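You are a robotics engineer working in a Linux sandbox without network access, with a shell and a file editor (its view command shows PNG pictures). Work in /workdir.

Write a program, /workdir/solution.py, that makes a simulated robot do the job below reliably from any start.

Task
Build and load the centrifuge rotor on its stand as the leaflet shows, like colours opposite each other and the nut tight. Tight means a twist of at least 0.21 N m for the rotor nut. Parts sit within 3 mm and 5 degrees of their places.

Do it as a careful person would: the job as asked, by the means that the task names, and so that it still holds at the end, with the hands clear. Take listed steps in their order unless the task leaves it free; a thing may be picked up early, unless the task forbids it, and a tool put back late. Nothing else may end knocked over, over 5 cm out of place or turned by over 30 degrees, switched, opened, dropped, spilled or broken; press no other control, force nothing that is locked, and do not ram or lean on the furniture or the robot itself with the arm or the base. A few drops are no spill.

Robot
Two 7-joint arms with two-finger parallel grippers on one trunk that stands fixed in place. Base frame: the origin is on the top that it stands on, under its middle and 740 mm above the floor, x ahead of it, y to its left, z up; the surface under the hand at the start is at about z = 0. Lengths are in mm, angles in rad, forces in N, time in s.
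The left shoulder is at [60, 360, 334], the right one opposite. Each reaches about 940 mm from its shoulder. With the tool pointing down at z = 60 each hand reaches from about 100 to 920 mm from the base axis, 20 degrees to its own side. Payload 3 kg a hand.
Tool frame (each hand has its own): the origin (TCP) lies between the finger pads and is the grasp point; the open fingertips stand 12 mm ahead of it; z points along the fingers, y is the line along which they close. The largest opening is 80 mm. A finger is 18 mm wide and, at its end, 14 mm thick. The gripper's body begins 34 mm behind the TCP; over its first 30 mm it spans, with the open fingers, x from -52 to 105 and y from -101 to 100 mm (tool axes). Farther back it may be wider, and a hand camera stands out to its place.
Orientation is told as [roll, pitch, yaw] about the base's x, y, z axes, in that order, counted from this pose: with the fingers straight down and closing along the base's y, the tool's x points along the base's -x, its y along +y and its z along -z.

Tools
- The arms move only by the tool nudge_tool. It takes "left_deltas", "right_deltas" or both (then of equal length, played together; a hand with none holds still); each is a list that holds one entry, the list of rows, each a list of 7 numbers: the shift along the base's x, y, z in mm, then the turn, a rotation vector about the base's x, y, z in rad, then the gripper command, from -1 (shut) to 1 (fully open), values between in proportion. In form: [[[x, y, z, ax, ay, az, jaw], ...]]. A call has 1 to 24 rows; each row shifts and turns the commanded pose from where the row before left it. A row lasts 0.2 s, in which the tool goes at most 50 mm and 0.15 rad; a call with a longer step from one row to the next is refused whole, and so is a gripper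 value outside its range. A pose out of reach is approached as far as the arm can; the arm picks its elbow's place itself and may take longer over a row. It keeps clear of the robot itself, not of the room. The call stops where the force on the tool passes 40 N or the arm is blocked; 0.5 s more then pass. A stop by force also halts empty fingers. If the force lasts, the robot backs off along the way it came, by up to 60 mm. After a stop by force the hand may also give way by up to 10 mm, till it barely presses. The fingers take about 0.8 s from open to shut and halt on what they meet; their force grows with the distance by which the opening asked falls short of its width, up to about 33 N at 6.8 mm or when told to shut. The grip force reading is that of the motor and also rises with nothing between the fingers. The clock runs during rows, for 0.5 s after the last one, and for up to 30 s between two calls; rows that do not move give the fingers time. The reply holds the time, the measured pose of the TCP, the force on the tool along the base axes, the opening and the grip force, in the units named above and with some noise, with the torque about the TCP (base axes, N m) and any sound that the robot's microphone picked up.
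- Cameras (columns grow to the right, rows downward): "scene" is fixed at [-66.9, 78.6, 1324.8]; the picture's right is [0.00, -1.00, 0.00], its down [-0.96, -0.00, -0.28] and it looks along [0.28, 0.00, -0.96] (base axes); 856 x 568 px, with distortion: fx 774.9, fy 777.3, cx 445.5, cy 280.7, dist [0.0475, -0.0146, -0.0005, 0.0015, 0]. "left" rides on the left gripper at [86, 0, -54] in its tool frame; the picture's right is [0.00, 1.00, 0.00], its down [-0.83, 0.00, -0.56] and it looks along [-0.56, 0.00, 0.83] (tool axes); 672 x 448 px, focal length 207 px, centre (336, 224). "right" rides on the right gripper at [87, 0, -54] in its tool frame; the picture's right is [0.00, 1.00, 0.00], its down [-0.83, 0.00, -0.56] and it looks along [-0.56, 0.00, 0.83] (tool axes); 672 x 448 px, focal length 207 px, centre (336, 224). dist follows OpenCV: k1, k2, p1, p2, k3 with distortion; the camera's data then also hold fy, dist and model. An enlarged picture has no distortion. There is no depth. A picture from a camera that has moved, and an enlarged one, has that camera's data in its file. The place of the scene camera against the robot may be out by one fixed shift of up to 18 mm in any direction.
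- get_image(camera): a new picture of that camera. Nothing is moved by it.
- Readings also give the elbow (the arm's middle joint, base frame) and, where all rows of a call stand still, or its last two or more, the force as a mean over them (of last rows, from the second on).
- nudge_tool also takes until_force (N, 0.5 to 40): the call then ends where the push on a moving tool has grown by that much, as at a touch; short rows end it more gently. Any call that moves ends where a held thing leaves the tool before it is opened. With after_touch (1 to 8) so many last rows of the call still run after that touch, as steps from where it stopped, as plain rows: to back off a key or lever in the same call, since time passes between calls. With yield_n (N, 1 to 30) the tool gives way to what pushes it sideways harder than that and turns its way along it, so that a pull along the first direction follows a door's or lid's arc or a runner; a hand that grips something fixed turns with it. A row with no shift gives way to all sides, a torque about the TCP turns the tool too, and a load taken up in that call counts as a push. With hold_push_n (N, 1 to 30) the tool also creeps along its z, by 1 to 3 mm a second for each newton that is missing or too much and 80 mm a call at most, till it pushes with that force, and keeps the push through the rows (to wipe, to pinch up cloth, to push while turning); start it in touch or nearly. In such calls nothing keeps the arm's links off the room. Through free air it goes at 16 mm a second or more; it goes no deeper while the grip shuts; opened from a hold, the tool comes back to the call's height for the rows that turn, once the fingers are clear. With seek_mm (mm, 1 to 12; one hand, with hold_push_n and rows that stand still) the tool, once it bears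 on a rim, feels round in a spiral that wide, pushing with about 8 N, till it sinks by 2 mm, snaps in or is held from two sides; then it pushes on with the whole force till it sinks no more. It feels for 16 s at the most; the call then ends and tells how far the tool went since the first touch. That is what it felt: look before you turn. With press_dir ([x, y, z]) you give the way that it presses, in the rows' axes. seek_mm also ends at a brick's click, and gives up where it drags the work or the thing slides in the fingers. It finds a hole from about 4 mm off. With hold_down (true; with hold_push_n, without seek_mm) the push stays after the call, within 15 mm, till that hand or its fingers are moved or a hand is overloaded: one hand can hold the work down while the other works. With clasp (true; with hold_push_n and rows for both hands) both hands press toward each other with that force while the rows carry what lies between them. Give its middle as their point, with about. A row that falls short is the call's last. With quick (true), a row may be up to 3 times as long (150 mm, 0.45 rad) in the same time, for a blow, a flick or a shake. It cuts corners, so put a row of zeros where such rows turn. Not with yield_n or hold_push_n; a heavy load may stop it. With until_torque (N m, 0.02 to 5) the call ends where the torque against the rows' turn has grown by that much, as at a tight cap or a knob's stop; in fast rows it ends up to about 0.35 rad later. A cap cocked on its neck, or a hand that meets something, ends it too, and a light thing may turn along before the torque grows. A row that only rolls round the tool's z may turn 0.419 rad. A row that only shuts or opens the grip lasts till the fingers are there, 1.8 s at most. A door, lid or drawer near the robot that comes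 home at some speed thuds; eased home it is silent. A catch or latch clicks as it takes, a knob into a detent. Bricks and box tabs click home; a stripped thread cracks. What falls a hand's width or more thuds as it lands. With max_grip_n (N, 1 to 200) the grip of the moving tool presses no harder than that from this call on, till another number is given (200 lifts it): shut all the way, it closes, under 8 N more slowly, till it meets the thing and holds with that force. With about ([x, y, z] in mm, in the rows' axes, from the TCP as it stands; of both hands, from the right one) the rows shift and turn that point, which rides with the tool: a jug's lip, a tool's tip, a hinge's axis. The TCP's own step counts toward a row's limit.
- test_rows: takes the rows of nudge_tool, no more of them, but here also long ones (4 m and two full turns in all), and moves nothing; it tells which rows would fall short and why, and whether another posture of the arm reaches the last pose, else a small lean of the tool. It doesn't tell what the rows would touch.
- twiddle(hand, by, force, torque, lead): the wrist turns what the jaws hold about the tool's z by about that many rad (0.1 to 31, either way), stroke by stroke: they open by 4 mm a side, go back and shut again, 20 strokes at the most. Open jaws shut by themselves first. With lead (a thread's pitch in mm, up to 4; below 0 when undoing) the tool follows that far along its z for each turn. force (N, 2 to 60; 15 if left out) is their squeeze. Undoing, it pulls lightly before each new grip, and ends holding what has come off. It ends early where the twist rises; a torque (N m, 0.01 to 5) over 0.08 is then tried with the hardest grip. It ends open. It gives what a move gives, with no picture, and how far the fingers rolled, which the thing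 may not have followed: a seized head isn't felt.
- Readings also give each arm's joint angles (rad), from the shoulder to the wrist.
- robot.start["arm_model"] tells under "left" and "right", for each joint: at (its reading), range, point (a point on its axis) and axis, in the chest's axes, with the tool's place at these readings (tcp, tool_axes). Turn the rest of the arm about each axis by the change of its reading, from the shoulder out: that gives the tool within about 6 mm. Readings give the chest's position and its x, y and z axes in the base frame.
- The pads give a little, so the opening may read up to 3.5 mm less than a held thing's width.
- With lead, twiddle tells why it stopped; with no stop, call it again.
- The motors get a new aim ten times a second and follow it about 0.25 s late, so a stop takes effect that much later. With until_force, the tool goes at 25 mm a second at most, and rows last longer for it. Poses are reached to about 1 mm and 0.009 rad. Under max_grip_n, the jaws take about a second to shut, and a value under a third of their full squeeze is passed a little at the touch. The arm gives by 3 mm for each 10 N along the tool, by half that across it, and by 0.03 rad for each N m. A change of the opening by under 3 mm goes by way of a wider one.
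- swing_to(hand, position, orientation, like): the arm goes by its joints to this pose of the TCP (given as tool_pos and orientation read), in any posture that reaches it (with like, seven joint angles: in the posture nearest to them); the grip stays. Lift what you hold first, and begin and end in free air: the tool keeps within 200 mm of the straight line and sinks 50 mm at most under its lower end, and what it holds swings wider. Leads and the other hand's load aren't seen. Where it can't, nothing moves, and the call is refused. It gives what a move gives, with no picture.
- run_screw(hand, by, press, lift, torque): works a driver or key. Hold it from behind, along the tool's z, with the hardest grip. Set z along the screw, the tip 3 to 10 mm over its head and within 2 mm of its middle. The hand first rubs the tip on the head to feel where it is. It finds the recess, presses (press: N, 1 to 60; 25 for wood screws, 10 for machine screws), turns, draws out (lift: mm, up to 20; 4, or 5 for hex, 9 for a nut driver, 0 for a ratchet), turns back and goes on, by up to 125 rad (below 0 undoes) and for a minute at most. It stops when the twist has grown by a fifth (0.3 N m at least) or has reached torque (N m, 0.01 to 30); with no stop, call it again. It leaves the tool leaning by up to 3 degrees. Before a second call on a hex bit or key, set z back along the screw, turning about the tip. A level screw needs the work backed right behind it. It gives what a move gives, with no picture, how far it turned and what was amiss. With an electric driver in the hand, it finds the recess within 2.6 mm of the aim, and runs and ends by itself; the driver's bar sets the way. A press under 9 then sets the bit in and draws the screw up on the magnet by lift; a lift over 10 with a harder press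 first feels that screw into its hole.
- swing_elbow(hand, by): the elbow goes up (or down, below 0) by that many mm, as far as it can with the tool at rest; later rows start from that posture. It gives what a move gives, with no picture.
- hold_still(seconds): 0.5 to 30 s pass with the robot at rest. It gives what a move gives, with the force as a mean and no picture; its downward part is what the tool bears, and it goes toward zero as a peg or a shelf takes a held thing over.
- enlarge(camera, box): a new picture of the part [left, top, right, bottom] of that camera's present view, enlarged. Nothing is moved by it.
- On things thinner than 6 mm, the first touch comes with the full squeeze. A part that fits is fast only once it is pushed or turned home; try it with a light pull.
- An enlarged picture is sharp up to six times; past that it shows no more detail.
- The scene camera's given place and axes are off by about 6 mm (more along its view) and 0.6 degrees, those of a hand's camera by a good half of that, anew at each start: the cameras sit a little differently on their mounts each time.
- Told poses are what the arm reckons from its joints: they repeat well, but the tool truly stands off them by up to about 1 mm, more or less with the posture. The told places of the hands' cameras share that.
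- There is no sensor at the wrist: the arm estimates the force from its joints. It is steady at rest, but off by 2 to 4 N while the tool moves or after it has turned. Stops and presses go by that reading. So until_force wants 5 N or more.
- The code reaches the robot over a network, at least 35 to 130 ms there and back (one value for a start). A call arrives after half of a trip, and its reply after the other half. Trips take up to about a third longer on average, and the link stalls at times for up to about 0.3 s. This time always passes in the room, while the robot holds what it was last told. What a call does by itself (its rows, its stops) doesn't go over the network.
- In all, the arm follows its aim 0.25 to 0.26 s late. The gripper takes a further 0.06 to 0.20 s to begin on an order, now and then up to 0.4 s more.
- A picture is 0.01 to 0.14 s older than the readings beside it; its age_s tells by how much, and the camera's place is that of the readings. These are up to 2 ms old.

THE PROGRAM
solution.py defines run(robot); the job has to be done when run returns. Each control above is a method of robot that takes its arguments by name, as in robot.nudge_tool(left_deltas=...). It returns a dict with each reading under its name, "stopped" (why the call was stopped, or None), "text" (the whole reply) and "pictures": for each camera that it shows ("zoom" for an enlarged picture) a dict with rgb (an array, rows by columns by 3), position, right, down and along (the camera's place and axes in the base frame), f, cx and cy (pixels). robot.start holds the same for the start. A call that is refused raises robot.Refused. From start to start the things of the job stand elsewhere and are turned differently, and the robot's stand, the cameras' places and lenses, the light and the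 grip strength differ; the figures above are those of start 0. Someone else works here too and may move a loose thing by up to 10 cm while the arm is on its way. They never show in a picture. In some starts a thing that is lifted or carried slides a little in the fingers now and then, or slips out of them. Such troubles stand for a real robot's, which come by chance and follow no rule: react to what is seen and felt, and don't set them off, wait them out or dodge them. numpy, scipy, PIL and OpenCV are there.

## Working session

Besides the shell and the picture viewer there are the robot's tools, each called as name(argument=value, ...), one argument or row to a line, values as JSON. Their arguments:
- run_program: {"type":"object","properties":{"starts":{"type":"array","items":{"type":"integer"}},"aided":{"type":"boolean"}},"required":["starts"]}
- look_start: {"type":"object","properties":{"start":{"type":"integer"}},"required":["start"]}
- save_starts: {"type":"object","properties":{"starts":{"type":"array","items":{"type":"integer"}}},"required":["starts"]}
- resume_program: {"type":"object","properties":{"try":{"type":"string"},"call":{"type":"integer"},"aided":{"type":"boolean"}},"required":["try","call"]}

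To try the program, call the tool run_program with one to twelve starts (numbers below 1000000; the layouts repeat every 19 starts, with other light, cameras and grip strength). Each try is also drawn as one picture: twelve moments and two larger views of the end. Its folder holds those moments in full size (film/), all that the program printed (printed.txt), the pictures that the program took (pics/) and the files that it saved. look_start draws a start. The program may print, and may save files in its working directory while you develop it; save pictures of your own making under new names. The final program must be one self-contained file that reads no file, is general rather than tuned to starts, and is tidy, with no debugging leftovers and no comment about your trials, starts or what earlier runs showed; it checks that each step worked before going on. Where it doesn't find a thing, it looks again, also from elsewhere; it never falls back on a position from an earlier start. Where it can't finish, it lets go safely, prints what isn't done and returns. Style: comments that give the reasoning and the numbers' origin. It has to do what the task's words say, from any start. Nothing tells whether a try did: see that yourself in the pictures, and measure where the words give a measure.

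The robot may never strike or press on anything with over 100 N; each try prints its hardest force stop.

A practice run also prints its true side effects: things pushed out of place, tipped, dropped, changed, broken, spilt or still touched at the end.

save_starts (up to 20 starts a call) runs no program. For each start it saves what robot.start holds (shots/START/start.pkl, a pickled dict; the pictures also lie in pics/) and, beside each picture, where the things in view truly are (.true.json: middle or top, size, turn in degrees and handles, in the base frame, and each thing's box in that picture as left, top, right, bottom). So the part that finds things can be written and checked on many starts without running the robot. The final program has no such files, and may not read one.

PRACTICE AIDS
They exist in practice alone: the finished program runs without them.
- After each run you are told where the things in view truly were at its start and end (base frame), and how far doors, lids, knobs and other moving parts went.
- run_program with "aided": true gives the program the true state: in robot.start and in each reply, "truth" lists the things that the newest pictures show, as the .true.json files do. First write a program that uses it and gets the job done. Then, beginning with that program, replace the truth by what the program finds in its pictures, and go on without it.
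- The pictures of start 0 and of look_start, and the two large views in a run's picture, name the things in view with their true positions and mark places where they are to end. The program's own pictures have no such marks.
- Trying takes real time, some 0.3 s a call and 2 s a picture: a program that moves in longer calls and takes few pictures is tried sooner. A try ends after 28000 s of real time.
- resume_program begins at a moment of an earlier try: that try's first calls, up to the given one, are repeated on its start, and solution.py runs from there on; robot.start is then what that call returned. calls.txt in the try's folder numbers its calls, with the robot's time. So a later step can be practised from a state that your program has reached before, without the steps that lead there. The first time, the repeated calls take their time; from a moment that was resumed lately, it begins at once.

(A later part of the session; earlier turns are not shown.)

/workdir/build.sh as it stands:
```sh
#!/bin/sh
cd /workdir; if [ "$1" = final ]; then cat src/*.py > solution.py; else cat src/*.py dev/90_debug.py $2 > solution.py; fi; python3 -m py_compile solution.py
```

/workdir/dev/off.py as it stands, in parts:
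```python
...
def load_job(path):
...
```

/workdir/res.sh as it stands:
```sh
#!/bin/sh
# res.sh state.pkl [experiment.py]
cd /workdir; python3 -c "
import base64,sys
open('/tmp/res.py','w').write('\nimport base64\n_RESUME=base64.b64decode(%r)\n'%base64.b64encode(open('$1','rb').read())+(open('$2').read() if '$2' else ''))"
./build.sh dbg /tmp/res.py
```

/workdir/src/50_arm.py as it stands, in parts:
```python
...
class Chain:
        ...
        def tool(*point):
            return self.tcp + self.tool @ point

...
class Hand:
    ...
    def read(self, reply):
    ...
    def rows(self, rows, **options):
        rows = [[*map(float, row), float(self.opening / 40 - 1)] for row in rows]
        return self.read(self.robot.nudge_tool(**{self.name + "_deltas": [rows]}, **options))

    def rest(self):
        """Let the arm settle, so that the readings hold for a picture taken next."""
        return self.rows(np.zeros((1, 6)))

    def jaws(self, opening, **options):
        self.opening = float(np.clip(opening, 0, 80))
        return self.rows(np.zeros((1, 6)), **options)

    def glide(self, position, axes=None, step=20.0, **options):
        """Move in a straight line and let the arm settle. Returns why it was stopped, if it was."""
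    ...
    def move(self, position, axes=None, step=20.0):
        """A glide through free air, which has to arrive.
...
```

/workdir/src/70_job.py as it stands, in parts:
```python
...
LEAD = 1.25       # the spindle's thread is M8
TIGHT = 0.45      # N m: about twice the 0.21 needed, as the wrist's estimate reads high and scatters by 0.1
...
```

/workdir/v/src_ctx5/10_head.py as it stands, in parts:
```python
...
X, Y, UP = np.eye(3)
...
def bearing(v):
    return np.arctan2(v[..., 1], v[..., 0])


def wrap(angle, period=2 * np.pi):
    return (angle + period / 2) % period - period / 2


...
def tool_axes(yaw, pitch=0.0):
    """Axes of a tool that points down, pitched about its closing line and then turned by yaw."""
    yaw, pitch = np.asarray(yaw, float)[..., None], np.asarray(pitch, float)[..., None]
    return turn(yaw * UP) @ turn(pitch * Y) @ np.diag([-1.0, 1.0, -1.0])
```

```bash
cd /workdir && sed -n 168,186p runs/036_start53/calls.txt; grep -h -A16 "rolled" runs/019_start19/printed.txt | head -40; cat > /tmp/exp.py <<'E'
def _T(job,h,tag):
    r=job.robot.get_image(camera=h.name); T=r.get('truth') or []
    T=T.get('things',T) if isinstance(T,dict) else T
    print(tag,[(t['name'],t['centre'],t['yaw']) for t in T if t['name'] in('rotor nut','rotor stand','rotor yoke')])
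def _pull(job,h,n,d,**o):
    for i in range(n):
        r=h.rows([[0,0,0,*(d*h.axes[:,2])]]+[np.zeros(6)]*3,**o)
        print('  yaw %.3f Mz %.2f w %.1f grip %.1f F'%(bearing(h.axes[:,1]),h.moment[2],h.width,r[h.name+'_grasp_force']),h.force,r['stopped'])
def _experiment(job):
    h=job.hands[1]; _T(job,h,'start')
    for by in (4,4,4):
        r=job.robot.twiddle(hand=h.name,by=by,force=30,torque=TIGHT,lead=LEAD); h.read(r); h.opening=h.width
        print([l for l in r['text'].split('\n') if not l.startswith(('left','chest','head'))]); _T(job,h,'tw')
    h.move(h.position+(151.7-h.position[2])*UP)
    _pull(job,h,1,0); h.jaws(0); _pull(job,h,1,0); _pull(job,h,8,0.03); _T(job,h,'pulled'); _pull(job,h,4,0.06); _T(job,h,'pulled')
E
./res.sh runs/036_start53/state_043.pkl /tmp/exp.py
```

```text
168 253.5 s nudge_tool
169 254.9 s nudge_tool
170 256.5 s nudge_tool
171 257.7 s nudge_tool
172 319.9 s twiddle
173 320.0 s enlarge
174 321.2 s nudge_tool
175 382.2 s twiddle
176 382.2 s enlarge
177 383.6 s nudge_tool
178 447.4 s twiddle
179 447.4 s enlarge
180 448.7 s nudge_tool
181 517.8 s twiddle
182 517.8 s enlarge
183 519.2 s nudge_tool
184 579.8 s twiddle
185 579.9 s enlarge
186 581.5 s nudge_tool
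['time: 310.4', 'fingers rolled: 15.882', 'strokes: 6'] [365.2  90.  153. ] [-0.07  0.04 -0.02] ['stopped', 'text', 'time', 'fingers rolled', 'strokes', 'truth', 'pictures']
['time: 375.6', 'fingers rolled: 15.708', 'strokes: 6'] [364.9  89.8 148.6] [-0.17  0.09 -0.17] ['stopped', 'text', 'time', 'fingers rolled', 'strokes', 'truth', 'pictures']
['time: 427.5', 'fingers rolled: 7.261', 'strokes: 5', 'stopped: the twist at the wrist rose to the torque asked for'] [364.7  90.2 149.5] [-0.01 -0.02 -0.02] ['stopped', 'text', 'time', 'fingers rolled', 'strokes', 'truth', 'pictures']
SETBACK things have been moved near the tube
SETBACK things have been moved near the tube
SETBACK things have been moved near the tube
```

resume_program(
  try="036_start53",
  call=177,
  aided=true,
)

```text
start 53: the program ran to its end; ended at 474 s after 27 calls; force stops 0; side effects: cr nut is still touched; picture: runs/037_start53/film.png
truly, at the start (base frame, mm): rotor yoke middle [305.0, 163.0, 14.0], turned -90.0 degrees; clamp washer middle [86.0, 16.0, 4.0], turned 13.0 degrees; rotor bucket middle [80.0, -135.0, 43.0], turned 157.0 degrees; tube adapter middle [268.0, -167.0, 23.0], turned -161.0 degrees; rotor bucket middle [268.0, -382.0, 43.0], turned -124.0 degrees; tube adapter middle [159.0, -83.0, 23.0], turned 38.0 degrees; rotor bucket middle [364.0, -169.0, 43.0], turned -142.0 degrees; tube adapter middle [312.0, -274.0, 23.0], turned -161.0 degrees; rotor bucket middle [495.0, -237.0, 43.0], turned -86.0 degrees; tube adapter middle [202.0, -224.0, 23.0], turned -42.0 degrees; purple-capped tube middle [392.0, 294.0, 64.0], turned -98.0 degrees; purple-capped tube middle [398.0, 342.0, 64.0], turned -98.0 degrees; rotor nut middle [138.0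, 118.0, 8.0], turned 125.0 degrees; leaflet middle [579.0, 34.0, 133.0], turned -90.0 degrees; carton of wipes middle [595.0, -390.0, 38.0], turned -90.0 degrees; carton of seals middle [480.0, -395.0, 20.0], turned -90.0 degrees
truly, at the end (base frame, mm): rotor yoke middle [315.0, -10.0, 114.0], turned -90.0 degrees; clamp washer middle [315.0, -10.0, 132.0], turned 26.0 degrees; rotor bucket middle [80.0, -135.0, 43.0], turned 157.0 degrees; tube adapter middle [268.0, -167.0, 23.0], turned -161.0 degrees; rotor bucket middle [268.0, -382.0, 43.0], turned -124.0 degrees; tube adapter middle [159.0, -83.0, 23.0], turned 38.0 degrees; rotor bucket middle [364.0, -169.0, 43.0], turned -142.0 degrees; tube adapter middle [312.0, -274.0, 23.0], turned -161.0 degrees; rotor bucket middle [495.0, -237.0, 43.0], turned -86.0 degrees; tube adapter middle [202.0, -224.0, 23.0], turned -42.0 degrees; purple-capped tube middle [392.0, 294.0, 64.0], turned -98.0 degrees; purple-capped tube middle [398.0, 342.0, 64.0], turned -98.0 degrees; rotor nut middle [315.0, -10.0, 144.0], turned 63.0 degrees; rotor stand middle [315.0, -10.0, 73.0], turned -90.0 degrees; leaflet middle [579.0, 34.0, 133.0], turned -90.0 degrees; tube stand middle [395.0, 318.0, 33.0], turned -98.0 degrees
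1.492]', 'right_elbow: [107.0, -294.3, 650.1]', 'fingers rolled: 3.997', 'strokes: 2']
tw [('rotor yoke', [315.0, -10.0, 114.0], -90.0), ('rotor nut', [315.0, -10.0, 144.0], -169.0), ('rotor stand', [315.0, -10.0, 73.0], -90.0)]
['time: 431.3', 'right_tool_pos: [315.2, -10.6, 152.5]', 'right_orientation: [-0.004, -0.021, 1.726]', 'right_ft_force: [0.7, -0.9, 0.1]', 'right_mean force: [-0.38, -1.17, 0.09]', 'right_moment: [0.2, 0.06, -0.05]', 'right_gripper_width: 44.5', 'right_grasp_force: 0.0', 'right_joint angles: [0.487, -0.01, 0.452, 2.632, 0.035, 0.501, -0.817]', 'right_elbow: [106.0, -295.0, 650.9]', 'fingers rolled: 3.997', 'strokes: 3']
tw [('rotor yoke', [315.0, -10.0, 114.0], -90.0), ('rotor nut', [315.0, -10.0, 144.0], 70.0), ('rotor stand', [315.0, -10.0, 73.0], -90.0)]
['time: 452.0', 'right_tool_pos: [314.1, -12.4, 152.1]', 'right_orientation: [0.007, -0.014, 0.887]', 'right_ft_force: [-1.1, -0.9, 1.6]', 'right_mean force: [-1.69, -0.77, 1.39]', 'right_moment: [-0.09, -0.14, 0.02]', 'right_gripper_width: 45.6', 'right_grasp_force: 0.0', 'right_joint angles: [0.485, -0.016, 0.456, 2.639, 0.026, 0.501, 0.03]', 'right_elbow: [103.9, -296.0, 650.9]', 'fingers rolled: 3.997', 'strokes: 3']
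tw [('rotor yoke', [315.0, -10.0, 114.0], -90.0), ('rotor nut', [315.0, -10.0, 144.0], 64.0), ('rotor stand', [315.0, -10.0, 73.0], -90.0)]
  yaw 2.458 Mz 0.01 w 45.6 grip 0.1 F [-1.4 -0.7  1.8] None
  yaw 2.458 Mz 0.02 w 28.6 grip 21.3 F [-2.   1.9  1.3] None
  yaw 2.437 Mz 0.03 w 28.6 grip 20.6 F [-2.2  1.1  1.3] None
  yaw 2.410 Mz 0.13 w 28.6 grip 20.7 F [-5.7  0.6  3.7] None
  yaw 2.381 Mz 0.16 w 28.6 grip 20.9 F [-4.3  2.7  1.4] None
  yaw 2.349 Mz 0.09 w 28.9 grip 20.9 F [-5.   3.5  0.9] None
  yaw 2.321 Mz 0.16 w 28.9 grip 21.5 F [-5.6  1.5  2.3] None
  yaw 2.288 Mz 0.24 w 29.2 grip 21.1 F [-4.6  0.7  1.9] None
  yaw 2.260 Mz 0.16 w 29.2 grip 21.1 F [-5.9  1.2  1.1] None
  yaw 2.227 Mz 0.19 w 29.2 grip 21.1 F [-4.7  2.2  1.3] None
pulled [('rotor yoke', [315.0, -10.0, 114.0], -90.0), ('rotor nut', [315.0, -10.0, 144.0], 63.0), ('rotor stand', [315.0, -10.0, 73.0], -90.0)]
  yaw 2.173 Mz 0.05 w 29.2 grip 20.6 F [-7.5  1.8  1.5] None
  yaw 2.107 Mz 0.09 w 29.2 grip 20.9 F [-7.   4.2  2.7] None
  yaw 2.044 Mz 0.17 w 29.2 grip 21.3 F [-5.5  2.6  1.7] None
  yaw 1.981 Mz -0.09 w 28.9 grip 20.5 F [-8.8  2.   3.1] None
pulled [('rotor yoke', [315.0, -10.0, 114.0], -90.0), ('rotor nut', [315.0, -10.0, 144.0], 63.0), ('rotor stand', [315.0, -10.0, 73.0], -90.0)]
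```

```bash
cd /workdir; cat runs/037_start53/printed.txt | cut -c1-900
```

```text
start [('rotor yoke', [315.0, -10.0, 114.0], -90.0), ('rotor nut', [315.0, -10.0, 145.0], 59.0), ('rotor stand', [315.0, -10.0, 73.0], -90.0)]
['time: 402.9', 'right_tool_pos: [315.4, -10.2, 151.7]', 'right_orientation: [0.01, 0.009, -0.574]', 'right_ft_force: [-5.0, 0.4, 3.6]', 'right_mean force: [-4.68, 0.31, 3.63]', 'right_moment: [-0.38, -0.36, -0.02]', 'right_gripper_width: 44.5', 'right_grasp_force: 0.1', 'right_joint angles: [0.478, -0.005, 0.461, 2.628, 0.024, 0.51, 1.492]', 'right_elbow: [107.0, -294.3, 650.1]', 'fingers rolled: 3.997', 'strokes: 2']
tw [('rotor yoke', [315.0, -10.0, 114.0], -90.0), ('rotor nut', [315.0, -10.0, 144.0], -169.0), ('rotor stand', [315.0, -10.0, 73.0], -90.0)]
['time: 431.3', 'right_tool_pos: [315.2, -10.6, 152.5]', 'right_orientation: [-0.004, -0.021, 1.726]', 'right_ft_force: [0.7, -0.9, 0.1]', 'right_mean force: [-0.38, -1.17, 0.09]', 'right_moment: [0.2, 0.06, -0.05]', 'right_gripper_width: 44.5', 'right_grasp_force: 0.0', 'right_joint angles: [0.487, -0.01, 0.452, 2.632, 0.035, 0.501, -0.817]', 'right_elbow: [106.0, -295.0, 650.9]', 'fingers rolled: 3.997', 'strokes: 3']
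tw [('rotor yoke', [315.0, -10.0, 114.0], -90.0), ('rotor nut', [315.0, -10.0, 144.0], 70.0), ('rotor stand', [315.0, -10.0, 73.0], -90.0)]
['time: 452.0', 'right_tool_pos: [314.1, -12.4, 152.1]', 'right_orientation: [0.007, -0.014, 0.887]', 'right_ft_force: [-1.1, -0.9, 1.6]', 'right_mean force: [-1.69, -0.77, 1.39]', 'right_moment: [-0.09, -0.14, 0.02]', 'right_gripper_width: 45.6', 'right_grasp_force: 0.0', 'right_joint angles: [0.485, -0.016, 0.456, 2.639, 0.026, 0.501, 0.03]', 'right_elbow: [103.9, -296.0, 650.9]', 'fingers rolled: 3.997', 'strokes: 3']
tw [('rotor yoke', [315.0, -10.0, 114.0], -90.0), ('rotor nut', [315.0, -10.0, 144.0], 64.0), ('rotor stand', [315.0, -10.0, 73.0], -90.0)]
  yaw 2.458 Mz 0.01 w 45.6 grip 0.1 F [-1.4 -0.7  1.8] None
  yaw 2.458 Mz 0.02 w 28.6 grip 21.3 F [-2.   1.9  1.3] None
  yaw 2.437 Mz 0.03 w 28.6 grip 20.6 F [-2.2  1.1  1.3] None
  yaw 2.410 Mz 0.13 w 28.6 grip 20.7 F [-5.7  0.6  3.7] None
  yaw 2.381 Mz 0.16 w 28.6 grip 20.9 F [-4.3  2.7  1.4] None
  yaw 2.349 Mz 0.09 w 28.9 grip 20.9 F [-5.   3.5  0.9] None
  yaw 2.321 Mz 0.16 w 28.9 grip 21.5 F [-5.6  1.5  2.3] None
  yaw 2.288 Mz 0.24 w 29.2 grip 21.1 F [-4.6  0.7  1.9] None
  yaw 2.260 Mz 0.16 w 29.2 grip 21.1 F [-5.9  1.2  1.1] None
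  yaw 2.227 Mz 0.19 w 29.2 grip 21.1 F [-4.7  2.2  1.3] None
pulled [('rotor yoke', [315.0, -10.0, 114.0], -90.0), ('rotor nut', [315.0, -10.0, 144.0], 63.0), ('rotor stand', [315.0, -10.0, 73.0], -90.0)]
  yaw 2.173 Mz 0.05 w 29.2 grip 20.6 F [-7.5  1.8  1.5] None
  yaw 2.107 Mz 0.09 w 29.2 grip 20.9 F [-7.   4.2  2.7] None
  yaw 2.044 Mz 0.17 w 29.2 grip 21.3 F [-5.5  2.6  1.7] None
  yaw 1.981 Mz -0.09 w 28.9 grip 20.5 F [-8.8  2.   3.1] None
pulled [('rotor yoke', [315.0, -10.0, 114.0], -90.0), ('rotor nut', [315.0, -10.0, 144.0], 63.0), ('rotor stand', [315.0, -10.0, 73.0], -90.0)]
```

```bash
cd /workdir && grep -rhoE "grasp_force[^,]{0,12}" runs/*/printed.txt | sort | uniq -c | sort -rn | head; cat > /tmp/exp.py <<'E'
def _T(job,h,full=False):
    r=job.robot.get_image(camera=h.name); T=r.get('truth') or []
    T=T.get('things',T) if isinstance(T,dict) else T
    if full: print([t for t in T if t['name']=='rotor nut'])
    return [(t['name'][6:],t['yaw']) for t in T if t['name'] in('rotor nut','rotor stand')]
def _roll(h,a,n,**o):
    y=bearing(h.axes[:,1]); r=h.rows([[0,0,0,*(a/n*h.axes[:,2])]]*n,**o)
    return 'went %.2f Mz %.2f w %.1f g %.1f%s'%(-wrap(bearing(h.axes[:,1])-y),h.moment[2],h.width,r[h.name+'_grasp_force'],' STOP' if r['stopped'] else '')
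def _experiment(job):
    h=job.hands[1]; print(_T(job,h,True),h.q[6],h.position); p=np.array([315,-10,151.5])
    def back():
        h.jaws(45); h.glide(p,tool_axes(2.6),step=20); h.move(p,tool_axes(2.6))
    back()
    for th in (0.05,0.1,0.15,0.2,0.3): print('air',th,_roll(h,0.4,4,until_torque=th))
    for i in range(2):
        back(); h.jaws(0,max_grip_n=5); h.rest(); print('run',_roll(h,2.9,10),_T(job,h))
    for g in (5,8,12,16,200):
        back(); h.jaws(0,max_grip_n=g); h.rest(); print('grip',g,_roll(h,0.8,8),_T(job,h))
        for i in range(4): print('   ',_roll(h,0.2,2))
        print(_T(job,h))
    for th in (0.2,0.3,0.4,0.5,0.6):
        back(); h.jaws(0); h.rest(); print('th',th,_roll(h,0.8,8,until_torque=th),_T(job,h))
E
./res.sh runs/036_start53/state_043.pkl /tmp/exp.py
```

```text
      3 grasp_force: 0.1
      3 grasp_force: 0.0
      2 grasp_force: 0.0'
      1 grasp_force: 40.7
      1 grasp_force: 0.3
      1 grasp_force: 0.1'
```

resume_program(
  try="036_start53",
  call=177,
  aided=true,
)

```text
start 53: the program ran to its end; ended at 550 s after 123 calls; force stops 0; side effects: cr nut is still touched; picture: runs/038_start53/film.png
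truly, at the start (base frame, mm): rotor yoke middle [305.0, 163.0, 14.0], turned -90.0 degrees; clamp washer middle [86.0, 16.0, 4.0], turned 13.0 degrees; rotor bucket middle [80.0, -135.0, 43.0], turned 157.0 degrees; tube adapter middle [268.0, -167.0, 23.0], turned -161.0 degrees; rotor bucket middle [268.0, -382.0, 43.0], turned -124.0 degrees; tube adapter middle [159.0, -83.0, 23.0], turned 38.0 degrees; rotor bucket middle [364.0, -169.0, 43.0], turned -142.0 degrees; tube adapter middle [312.0, -274.0, 23.0], turned -161.0 degrees; rotor bucket middle [495.0, -237.0, 43.0], turned -86.0 degrees; tube adapter middle [202.0, -224.0, 23.0], turned -42.0 degrees; purple-capped tube middle [392.0, 294.0, 64.0], turned -98.0 degrees; purple-capped tube middle [398.0, 342.0, 64.0], turned -98.0 degrees; rotor nut middle [138.0, 118.0, 8.0], turned 125.0 degrees; leaflet middle [579.0, 34.0, 133.0], turned -90.0 degrees; carton of wipes middle [595.0, -390.0, 38.0], turned -90.0 degrees; carton of seals middle [480.0, -395.0, 20.0], turned -90.0 degrees
truly, at the end (base frame, mm): rotor yoke middle [315.0, -10.0, 114.0], turned -90.0 degrees; clamp washer middle [315.0, -10.0, 132.0], turned 26.0 degrees; rotor bucket middle [80.0, -135.0, 43.0], turned 157.0 degrees; tube adapter middle [268.0, -167.0, 23.0], turned -161.0 degrees; rotor bucket middle [268.0, -382.0, 43.0], turned -124.0 degrees; tube adapter middle [159.0, -83.0, 23.0], turned 38.0 degrees; rotor bucket middle [364.0, -169.0, 43.0], turned -142.0 degrees; tube adapter middle [312.0, -274.0, 23.0], turned -161.0 degrees; rotor bucket middle [495.0, -237.0, 43.0], turned -86.0 degrees; tube adapter middle [202.0, -224.0, 23.0], turned -42.0 degrees; purple-capped tube middle [392.0, 294.0, 64.0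], turned -98.0 degrees; purple-capped tube middle [398.0, 342.0, 64.0], turned -98.0 degrees; rotor nut middle [315.0, -10.0, 144.0], turned 67.0 degrees; rotor stand middle [315.0, -10.0, 73.0], turned -90.0 degrees; leaflet middle [579.0, 34.0, 133.0], turned -90.0 degrees; tube stand middle [395.0, 318.0, 33.0], turned -98.0 degrees
[{'name': 'rotor nut', 'centre': [315.0, -10.0, 145.0], 'size': [30.0, 30.0, 16.0], 'yaw': 59.0, 'tilt': 0, 'foot_top_z': [137.0, 153.0]}]
[('nut', 59.0), ('stand', -90.0)] 0.653 [314.3 -10.3 153. ]
air 0.05 went 0.41 Mz -0.15 w 44.5 g 0.0
air 0.1 went 0.40 Mz -0.07 w 44.5 g 0.0
air 0.15 went 0.40 Mz 0.12 w 44.5 g 0.1
air 0.2 went 0.39 Mz -0.29 w 44.5 g 0.1
air 0.3 went 0.40 Mz 0.26 w 44.5 g 0.1
run went 2.90 Mz 0.24 w 29.9 g 6.1 [('nut', -106.0), ('stand', -90.0)]
run went 2.91 Mz 0.22 w 29.9 g 4.7 [('nut', 97.0), ('stand', -90.0)]
grip 5 went 0.80 Mz 0.17 w 29.6 g 5.7 [('nut', 96.0), ('stand', -90.0)]
    went 0.20 Mz 0.15 w 29.9 g 5.9
    went 0.20 Mz 0.23 w 28.9 g 3.6
    went 0.20 Mz 0.09 w 29.9 g 5.3
    went 0.20 Mz 0.03 w 29.6 g 4.9
[('nut', 95.0), ('stand', -90.0)]
grip 8 went 0.80 Mz 0.10 w 28.9 g 7.1 [('nut', 90.0), ('stand', -90.0)]
    went 0.20 Mz 0.27 w 29.6 g 7.3
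    went 0.20 Mz 0.04 w 29.6 g 7.9
    went 0.19 Mz 0.34 w 29.2 g 7.2
    went 0.20 Mz 0.29 w 29.9 g 8.4
[('nut', 86.0), ('stand', -90.0)]
grip 12 went 0.80 Mz 0.22 w 29.6 g 12.2 [('nut', 80.0), ('stand', -90.0)]
    went 0.19 Mz 0.14 w 29.2 g 11.4
    went 0.21 Mz 0.27 w 29.6 g 13.0
    went 0.20 Mz 0.17 w 29.2 g 11.6
    went 0.20 Mz 0.38 w 29.2 g 12.5
[('nut', 79.0), ('stand', -90.0)]
grip 16 went 0.79 Mz 0.19 w 29.6 g 15.4 [('nut', 78.0), ('stand', -90.0)]
    went 0.20 Mz 0.40 w 28.9 g 13.7
    went 0.20 Mz 0.28 w 29.6 g 15.9
    went 0.20 Mz 0.18 w 29.2 g 15.1
    went 0.20 Mz 0.19 w 29.2 g 14.7
[('nut', 77.0), ('stand', -90.0)]
grip 200 went 0.80 Mz 0.34 w 29.6 g 21.4 [('nut', 72.0), ('stand', -90.0)]
    went 0.20 Mz 0.02 w 29.2 g 21.1
    went 0.19 Mz 0.45 w 29.2 g 21.4
    went 0.20 Mz 0.22 w 29.6 g 21.0
    went 0.21 Mz 0.25 w 28.9 g 21.1
[('nut', 70.0), ('stand', -90.0)]
th 0.2 went 0.08 Mz 0.17 w 28.6 g 21.0 STOP [('nut', 69.0), ('stand', -90.0)]
th 0.3 went 0.11 Mz 0.25 w 28.9 g 21.0 STOP [('nut', 69.0), ('stand', -90.0)]
th 0.4 went 0.79 Mz 0.11 w 29.2 g 20.9 [('nut', 69.0), ('stand', -90.0)]
th 0.5 went 0.79 Mz 0.30 w 29.2 g 21.1 [('nut', 67.0), ('stand', -90.0)]
th 0.6 went 0.79 Mz 0.25 w 29.2 g 20.5 [('nut', 67.0), ('stand', -90.0)]
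```

```bash
cd /workdir; cat runs/038_start53/printed.txt | cut -c1-500
```

```text
[{'name': 'rotor nut', 'centre': [315.0, -10.0, 145.0], 'size': [30.0, 30.0, 16.0], 'yaw': 59.0, 'tilt': 0, 'foot_top_z': [137.0, 153.0]}]
[('nut', 59.0), ('stand', -90.0)] 0.653 [314.3 -10.3 153. ]
air 0.05 went 0.41 Mz -0.15 w 44.5 g 0.0
air 0.1 went 0.40 Mz -0.07 w 44.5 g 0.0
air 0.15 went 0.40 Mz 0.12 w 44.5 g 0.1
air 0.2 went 0.39 Mz -0.29 w 44.5 g 0.1
air 0.3 went 0.40 Mz 0.26 w 44.5 g 0.1
run went 2.90 Mz 0.24 w 29.9 g 6.1 [('nut', -106.0), ('stand', -90.0)]
run went 2.91 Mz 0.22 w 29.9 g 4.7 [('nut', 97.0), ('stand', -90.0)]
grip 5 went 0.80 Mz 0.17 w 29.6 g 5.7 [('nut', 96.0), ('stand', -90.0)]
    went 0.20 Mz 0.15 w 29.9 g 5.9
    went 0.20 Mz 0.23 w 28.9 g 3.6
    went 0.20 Mz 0.09 w 29.9 g 5.3
    went 0.20 Mz 0.03 w 29.6 g 4.9
[('nut', 95.0), ('stand', -90.0)]
grip 8 went 0.80 Mz 0.10 w 28.9 g 7.1 [('nut', 90.0), ('stand', -90.0)]
    went 0.20 Mz 0.27 w 29.6 g 7.3
    went 0.20 Mz 0.04 w 29.6 g 7.9
    went 0.19 Mz 0.34 w 29.2 g 7.2
    went 0.20 Mz 0.29 w 29.9 g 8.4
[('nut', 86.0), ('stand', -90.0)]
grip 12 went 0.80 Mz 0.22 w 29.6 g 12.2 [('nut', 80.0), ('stand', -90.0)]
    went 0.19 Mz 0.14 w 29.2 g 11.4
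    went 0.21 Mz 0.27 w 29.6 g 13.0
    went 0.20 Mz 0.17 w 29.2 g 11.6
    went 0.20 Mz 0.38 w 29.2 g 12.5
[('nut', 79.0), ('stand', -90.0)]
grip 16 went 0.79 Mz 0.19 w 29.6 g 15.4 [('nut', 78.0), ('stand', -90.0)]
    went 0.20 Mz 0.40 w 28.9 g 13.7
    went 0.20 Mz 0.28 w 29.6 g 15.9
    went 0.20 Mz 0.18 w 29.2 g 15.1
    went 0.20 Mz 0.19 w 29.2 g 14.7
[('nut', 77.0), ('stand', -90.0)]
grip 200 went 0.80 Mz 0.34 w 29.6 g 21.4 [('nut', 72.0), ('stand', -90.0)]
    went 0.20 Mz 0.02 w 29.2 g 21.1
    went 0.19 Mz 0.45 w 29.2 g 21.4
    went 0.20 Mz 0.22 w 29.6 g 21.0
    went 0.21 Mz 0.25 w 28.9 g 21.1
[('nut', 70.0), ('stand', -90.0)]
th 0.2 went 0.08 Mz 0.17 w 28.6 g 21.0 STOP [('nut', 69.0), ('stand', -90.0)]
th 0.3 went 0.11 Mz 0.25 w 28.9 g 21.0 STOP [('nut', 69.0), ('stand', -90.0)]
th 0.4 went 0.79 Mz 0.11 w 29.2 g 20.9 [('nut', 69.0), ('stand', -90.0)]
th 0.5 went 0.79 Mz 0.30 w 29.2 g 21.1 [('nut', 67.0), ('stand', -90.0)]
th 0.6 went 0.79 Mz 0.25 w 29.2 g 20.5 [('nut', 67.0), ('stand', -90.0)]
```

```bash
cd /workdir && cat > /tmp/p8.py <<'E'
exec(open('/workdir/dev/off.py').read())
job=load_job('runs/031_start53/state_103.pkl')
for h in job.hands: print(h.name,h.chain.range.round(2).tolist(),h.chain.axis[6],h.chain.tool[:,2])
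E
python3 /tmp/p8.py; grep -h "allow a turn" -r runs/*/printed.txt | head -5; for d in runs/0{22,31,36}_*; do awk '/STEP 2 nut/{f=1} /STEP 3/{f=0} f' $d/log.txt | grep plan_put | cut -c1-170; done
```

```text
left [[-2.86, 2.86], [-1.73, 1.73], [-2.86, 2.86], [0.1, 3.04], [-2.86, 2.86], [-0.58, 3.12], [-3.65, 2.08]] [0.00000000e+00 1.99999996e-04 9.99999980e-01] [-1.99999988e-08 -1.99999992e-04 -9.99999980e-01]
right [[-2.86, 2.86], [-1.73, 1.73], [-2.86, 2.86], [0.1, 3.04], [-2.86, 2.86], [-0.58, 3.12], [-3.65, 2.08]] [-4.99999938e-04  0.00000000e+00 -9.99999875e-01] [-4.99999935e-04  2.49999950e-08 -9.99999875e-01]
right joints allow a turn about the tool's z of: [2.094, -4.363]
[0.216, -0.253, 0.553, 2.697, 0.211, 0.674, 0.586] ["left joints allow a turn about the tool's z of: [4.363, -2.094]"]
[0.33, -0.239, 0.431, 2.7, 0.162, 0.667, -0.176] ["left joints allow a turn about the tool's z of: [3.665, -2.793]"]
[0.436, -0.229, 0.319, 2.7, 0.119, 0.665, -0.942] ["left joints allow a turn about the tool's z of: [2.793, -3.665]"]
[0.539, -0.225, 0.213, 2.702, 0.077, 0.661, -1.719] ["left joints allow a turn about the tool's z of: [2.094, -4.538]"]
[205] plan_put held [0.3, -0.18, 16.5] [0.94, -0.07, -0.0, 2.61, 0.0, 0.61, -0.11] cpu 0.03
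[280] plan_put held [0.49, -0.43, 16.4] [0.72, -0.14, 0.0, 2.69, -0.0, 0.6, -0.06] cpu 0.04
[197] plan_put held [0.16, -0.28, 16.4] [0.85, 0.0, -0.0, 2.51, 0.0, 0.62, 0.07] cpu 0.04
[190] plan_put held [-0.13, 0.3, 16.1] [0.88, 0.04, 0.0, 2.46, -0.0, 0.64, 0.1] cpu 0.04
[237] plan_put held [-0.26, 0.47, 16.5] right yaw 44.92 lean 0.21 cost 0.58 [0.85, 0.01, 0.0, 2.51, -0.0, 0.63, 0.07] cpu 0.06
[265] plan_put held [-0.31, -0.15, 15.2] right yaw 60.03 lean 0.42 cost 0.75 [0.97, 0.21, -0.0, 2.23, 0.01, 0.7, -0.08] cpu 0.04
[300] plan_put held [-1.17, -0.11, 15.73] right yaw -254.99 lean 0.44 cost 0.02 [1.3, 0.68, 0.0, 1.82, 0.01, 0.65, -0.53] cpu 0.06
[418] plan_put held [-0.25, -0.05, 16.0] right yaw 59.99 lean 0.32 cost 0.57 [0.98, 0.21, 0.0, 2.23, -0.01, 0.71, -0.07] cpu 0.05
[204] plan_put held [-0.13, 0.17, 16.8] right yaw 44.6 lean 0.0 cost 0.47 [0.85, 0.0, -0.0, 2.51, 0.0, 0.63, 0.08] cpu 0.05
[246] plan_put held [-0.16, 0.07, 16.2] right yaw 59.92 lean 0.23 cost 0.54 [0.94, -0.08, -0.0, 2.61, 0.01, 0.61, -0.11] cpu 0.04
```

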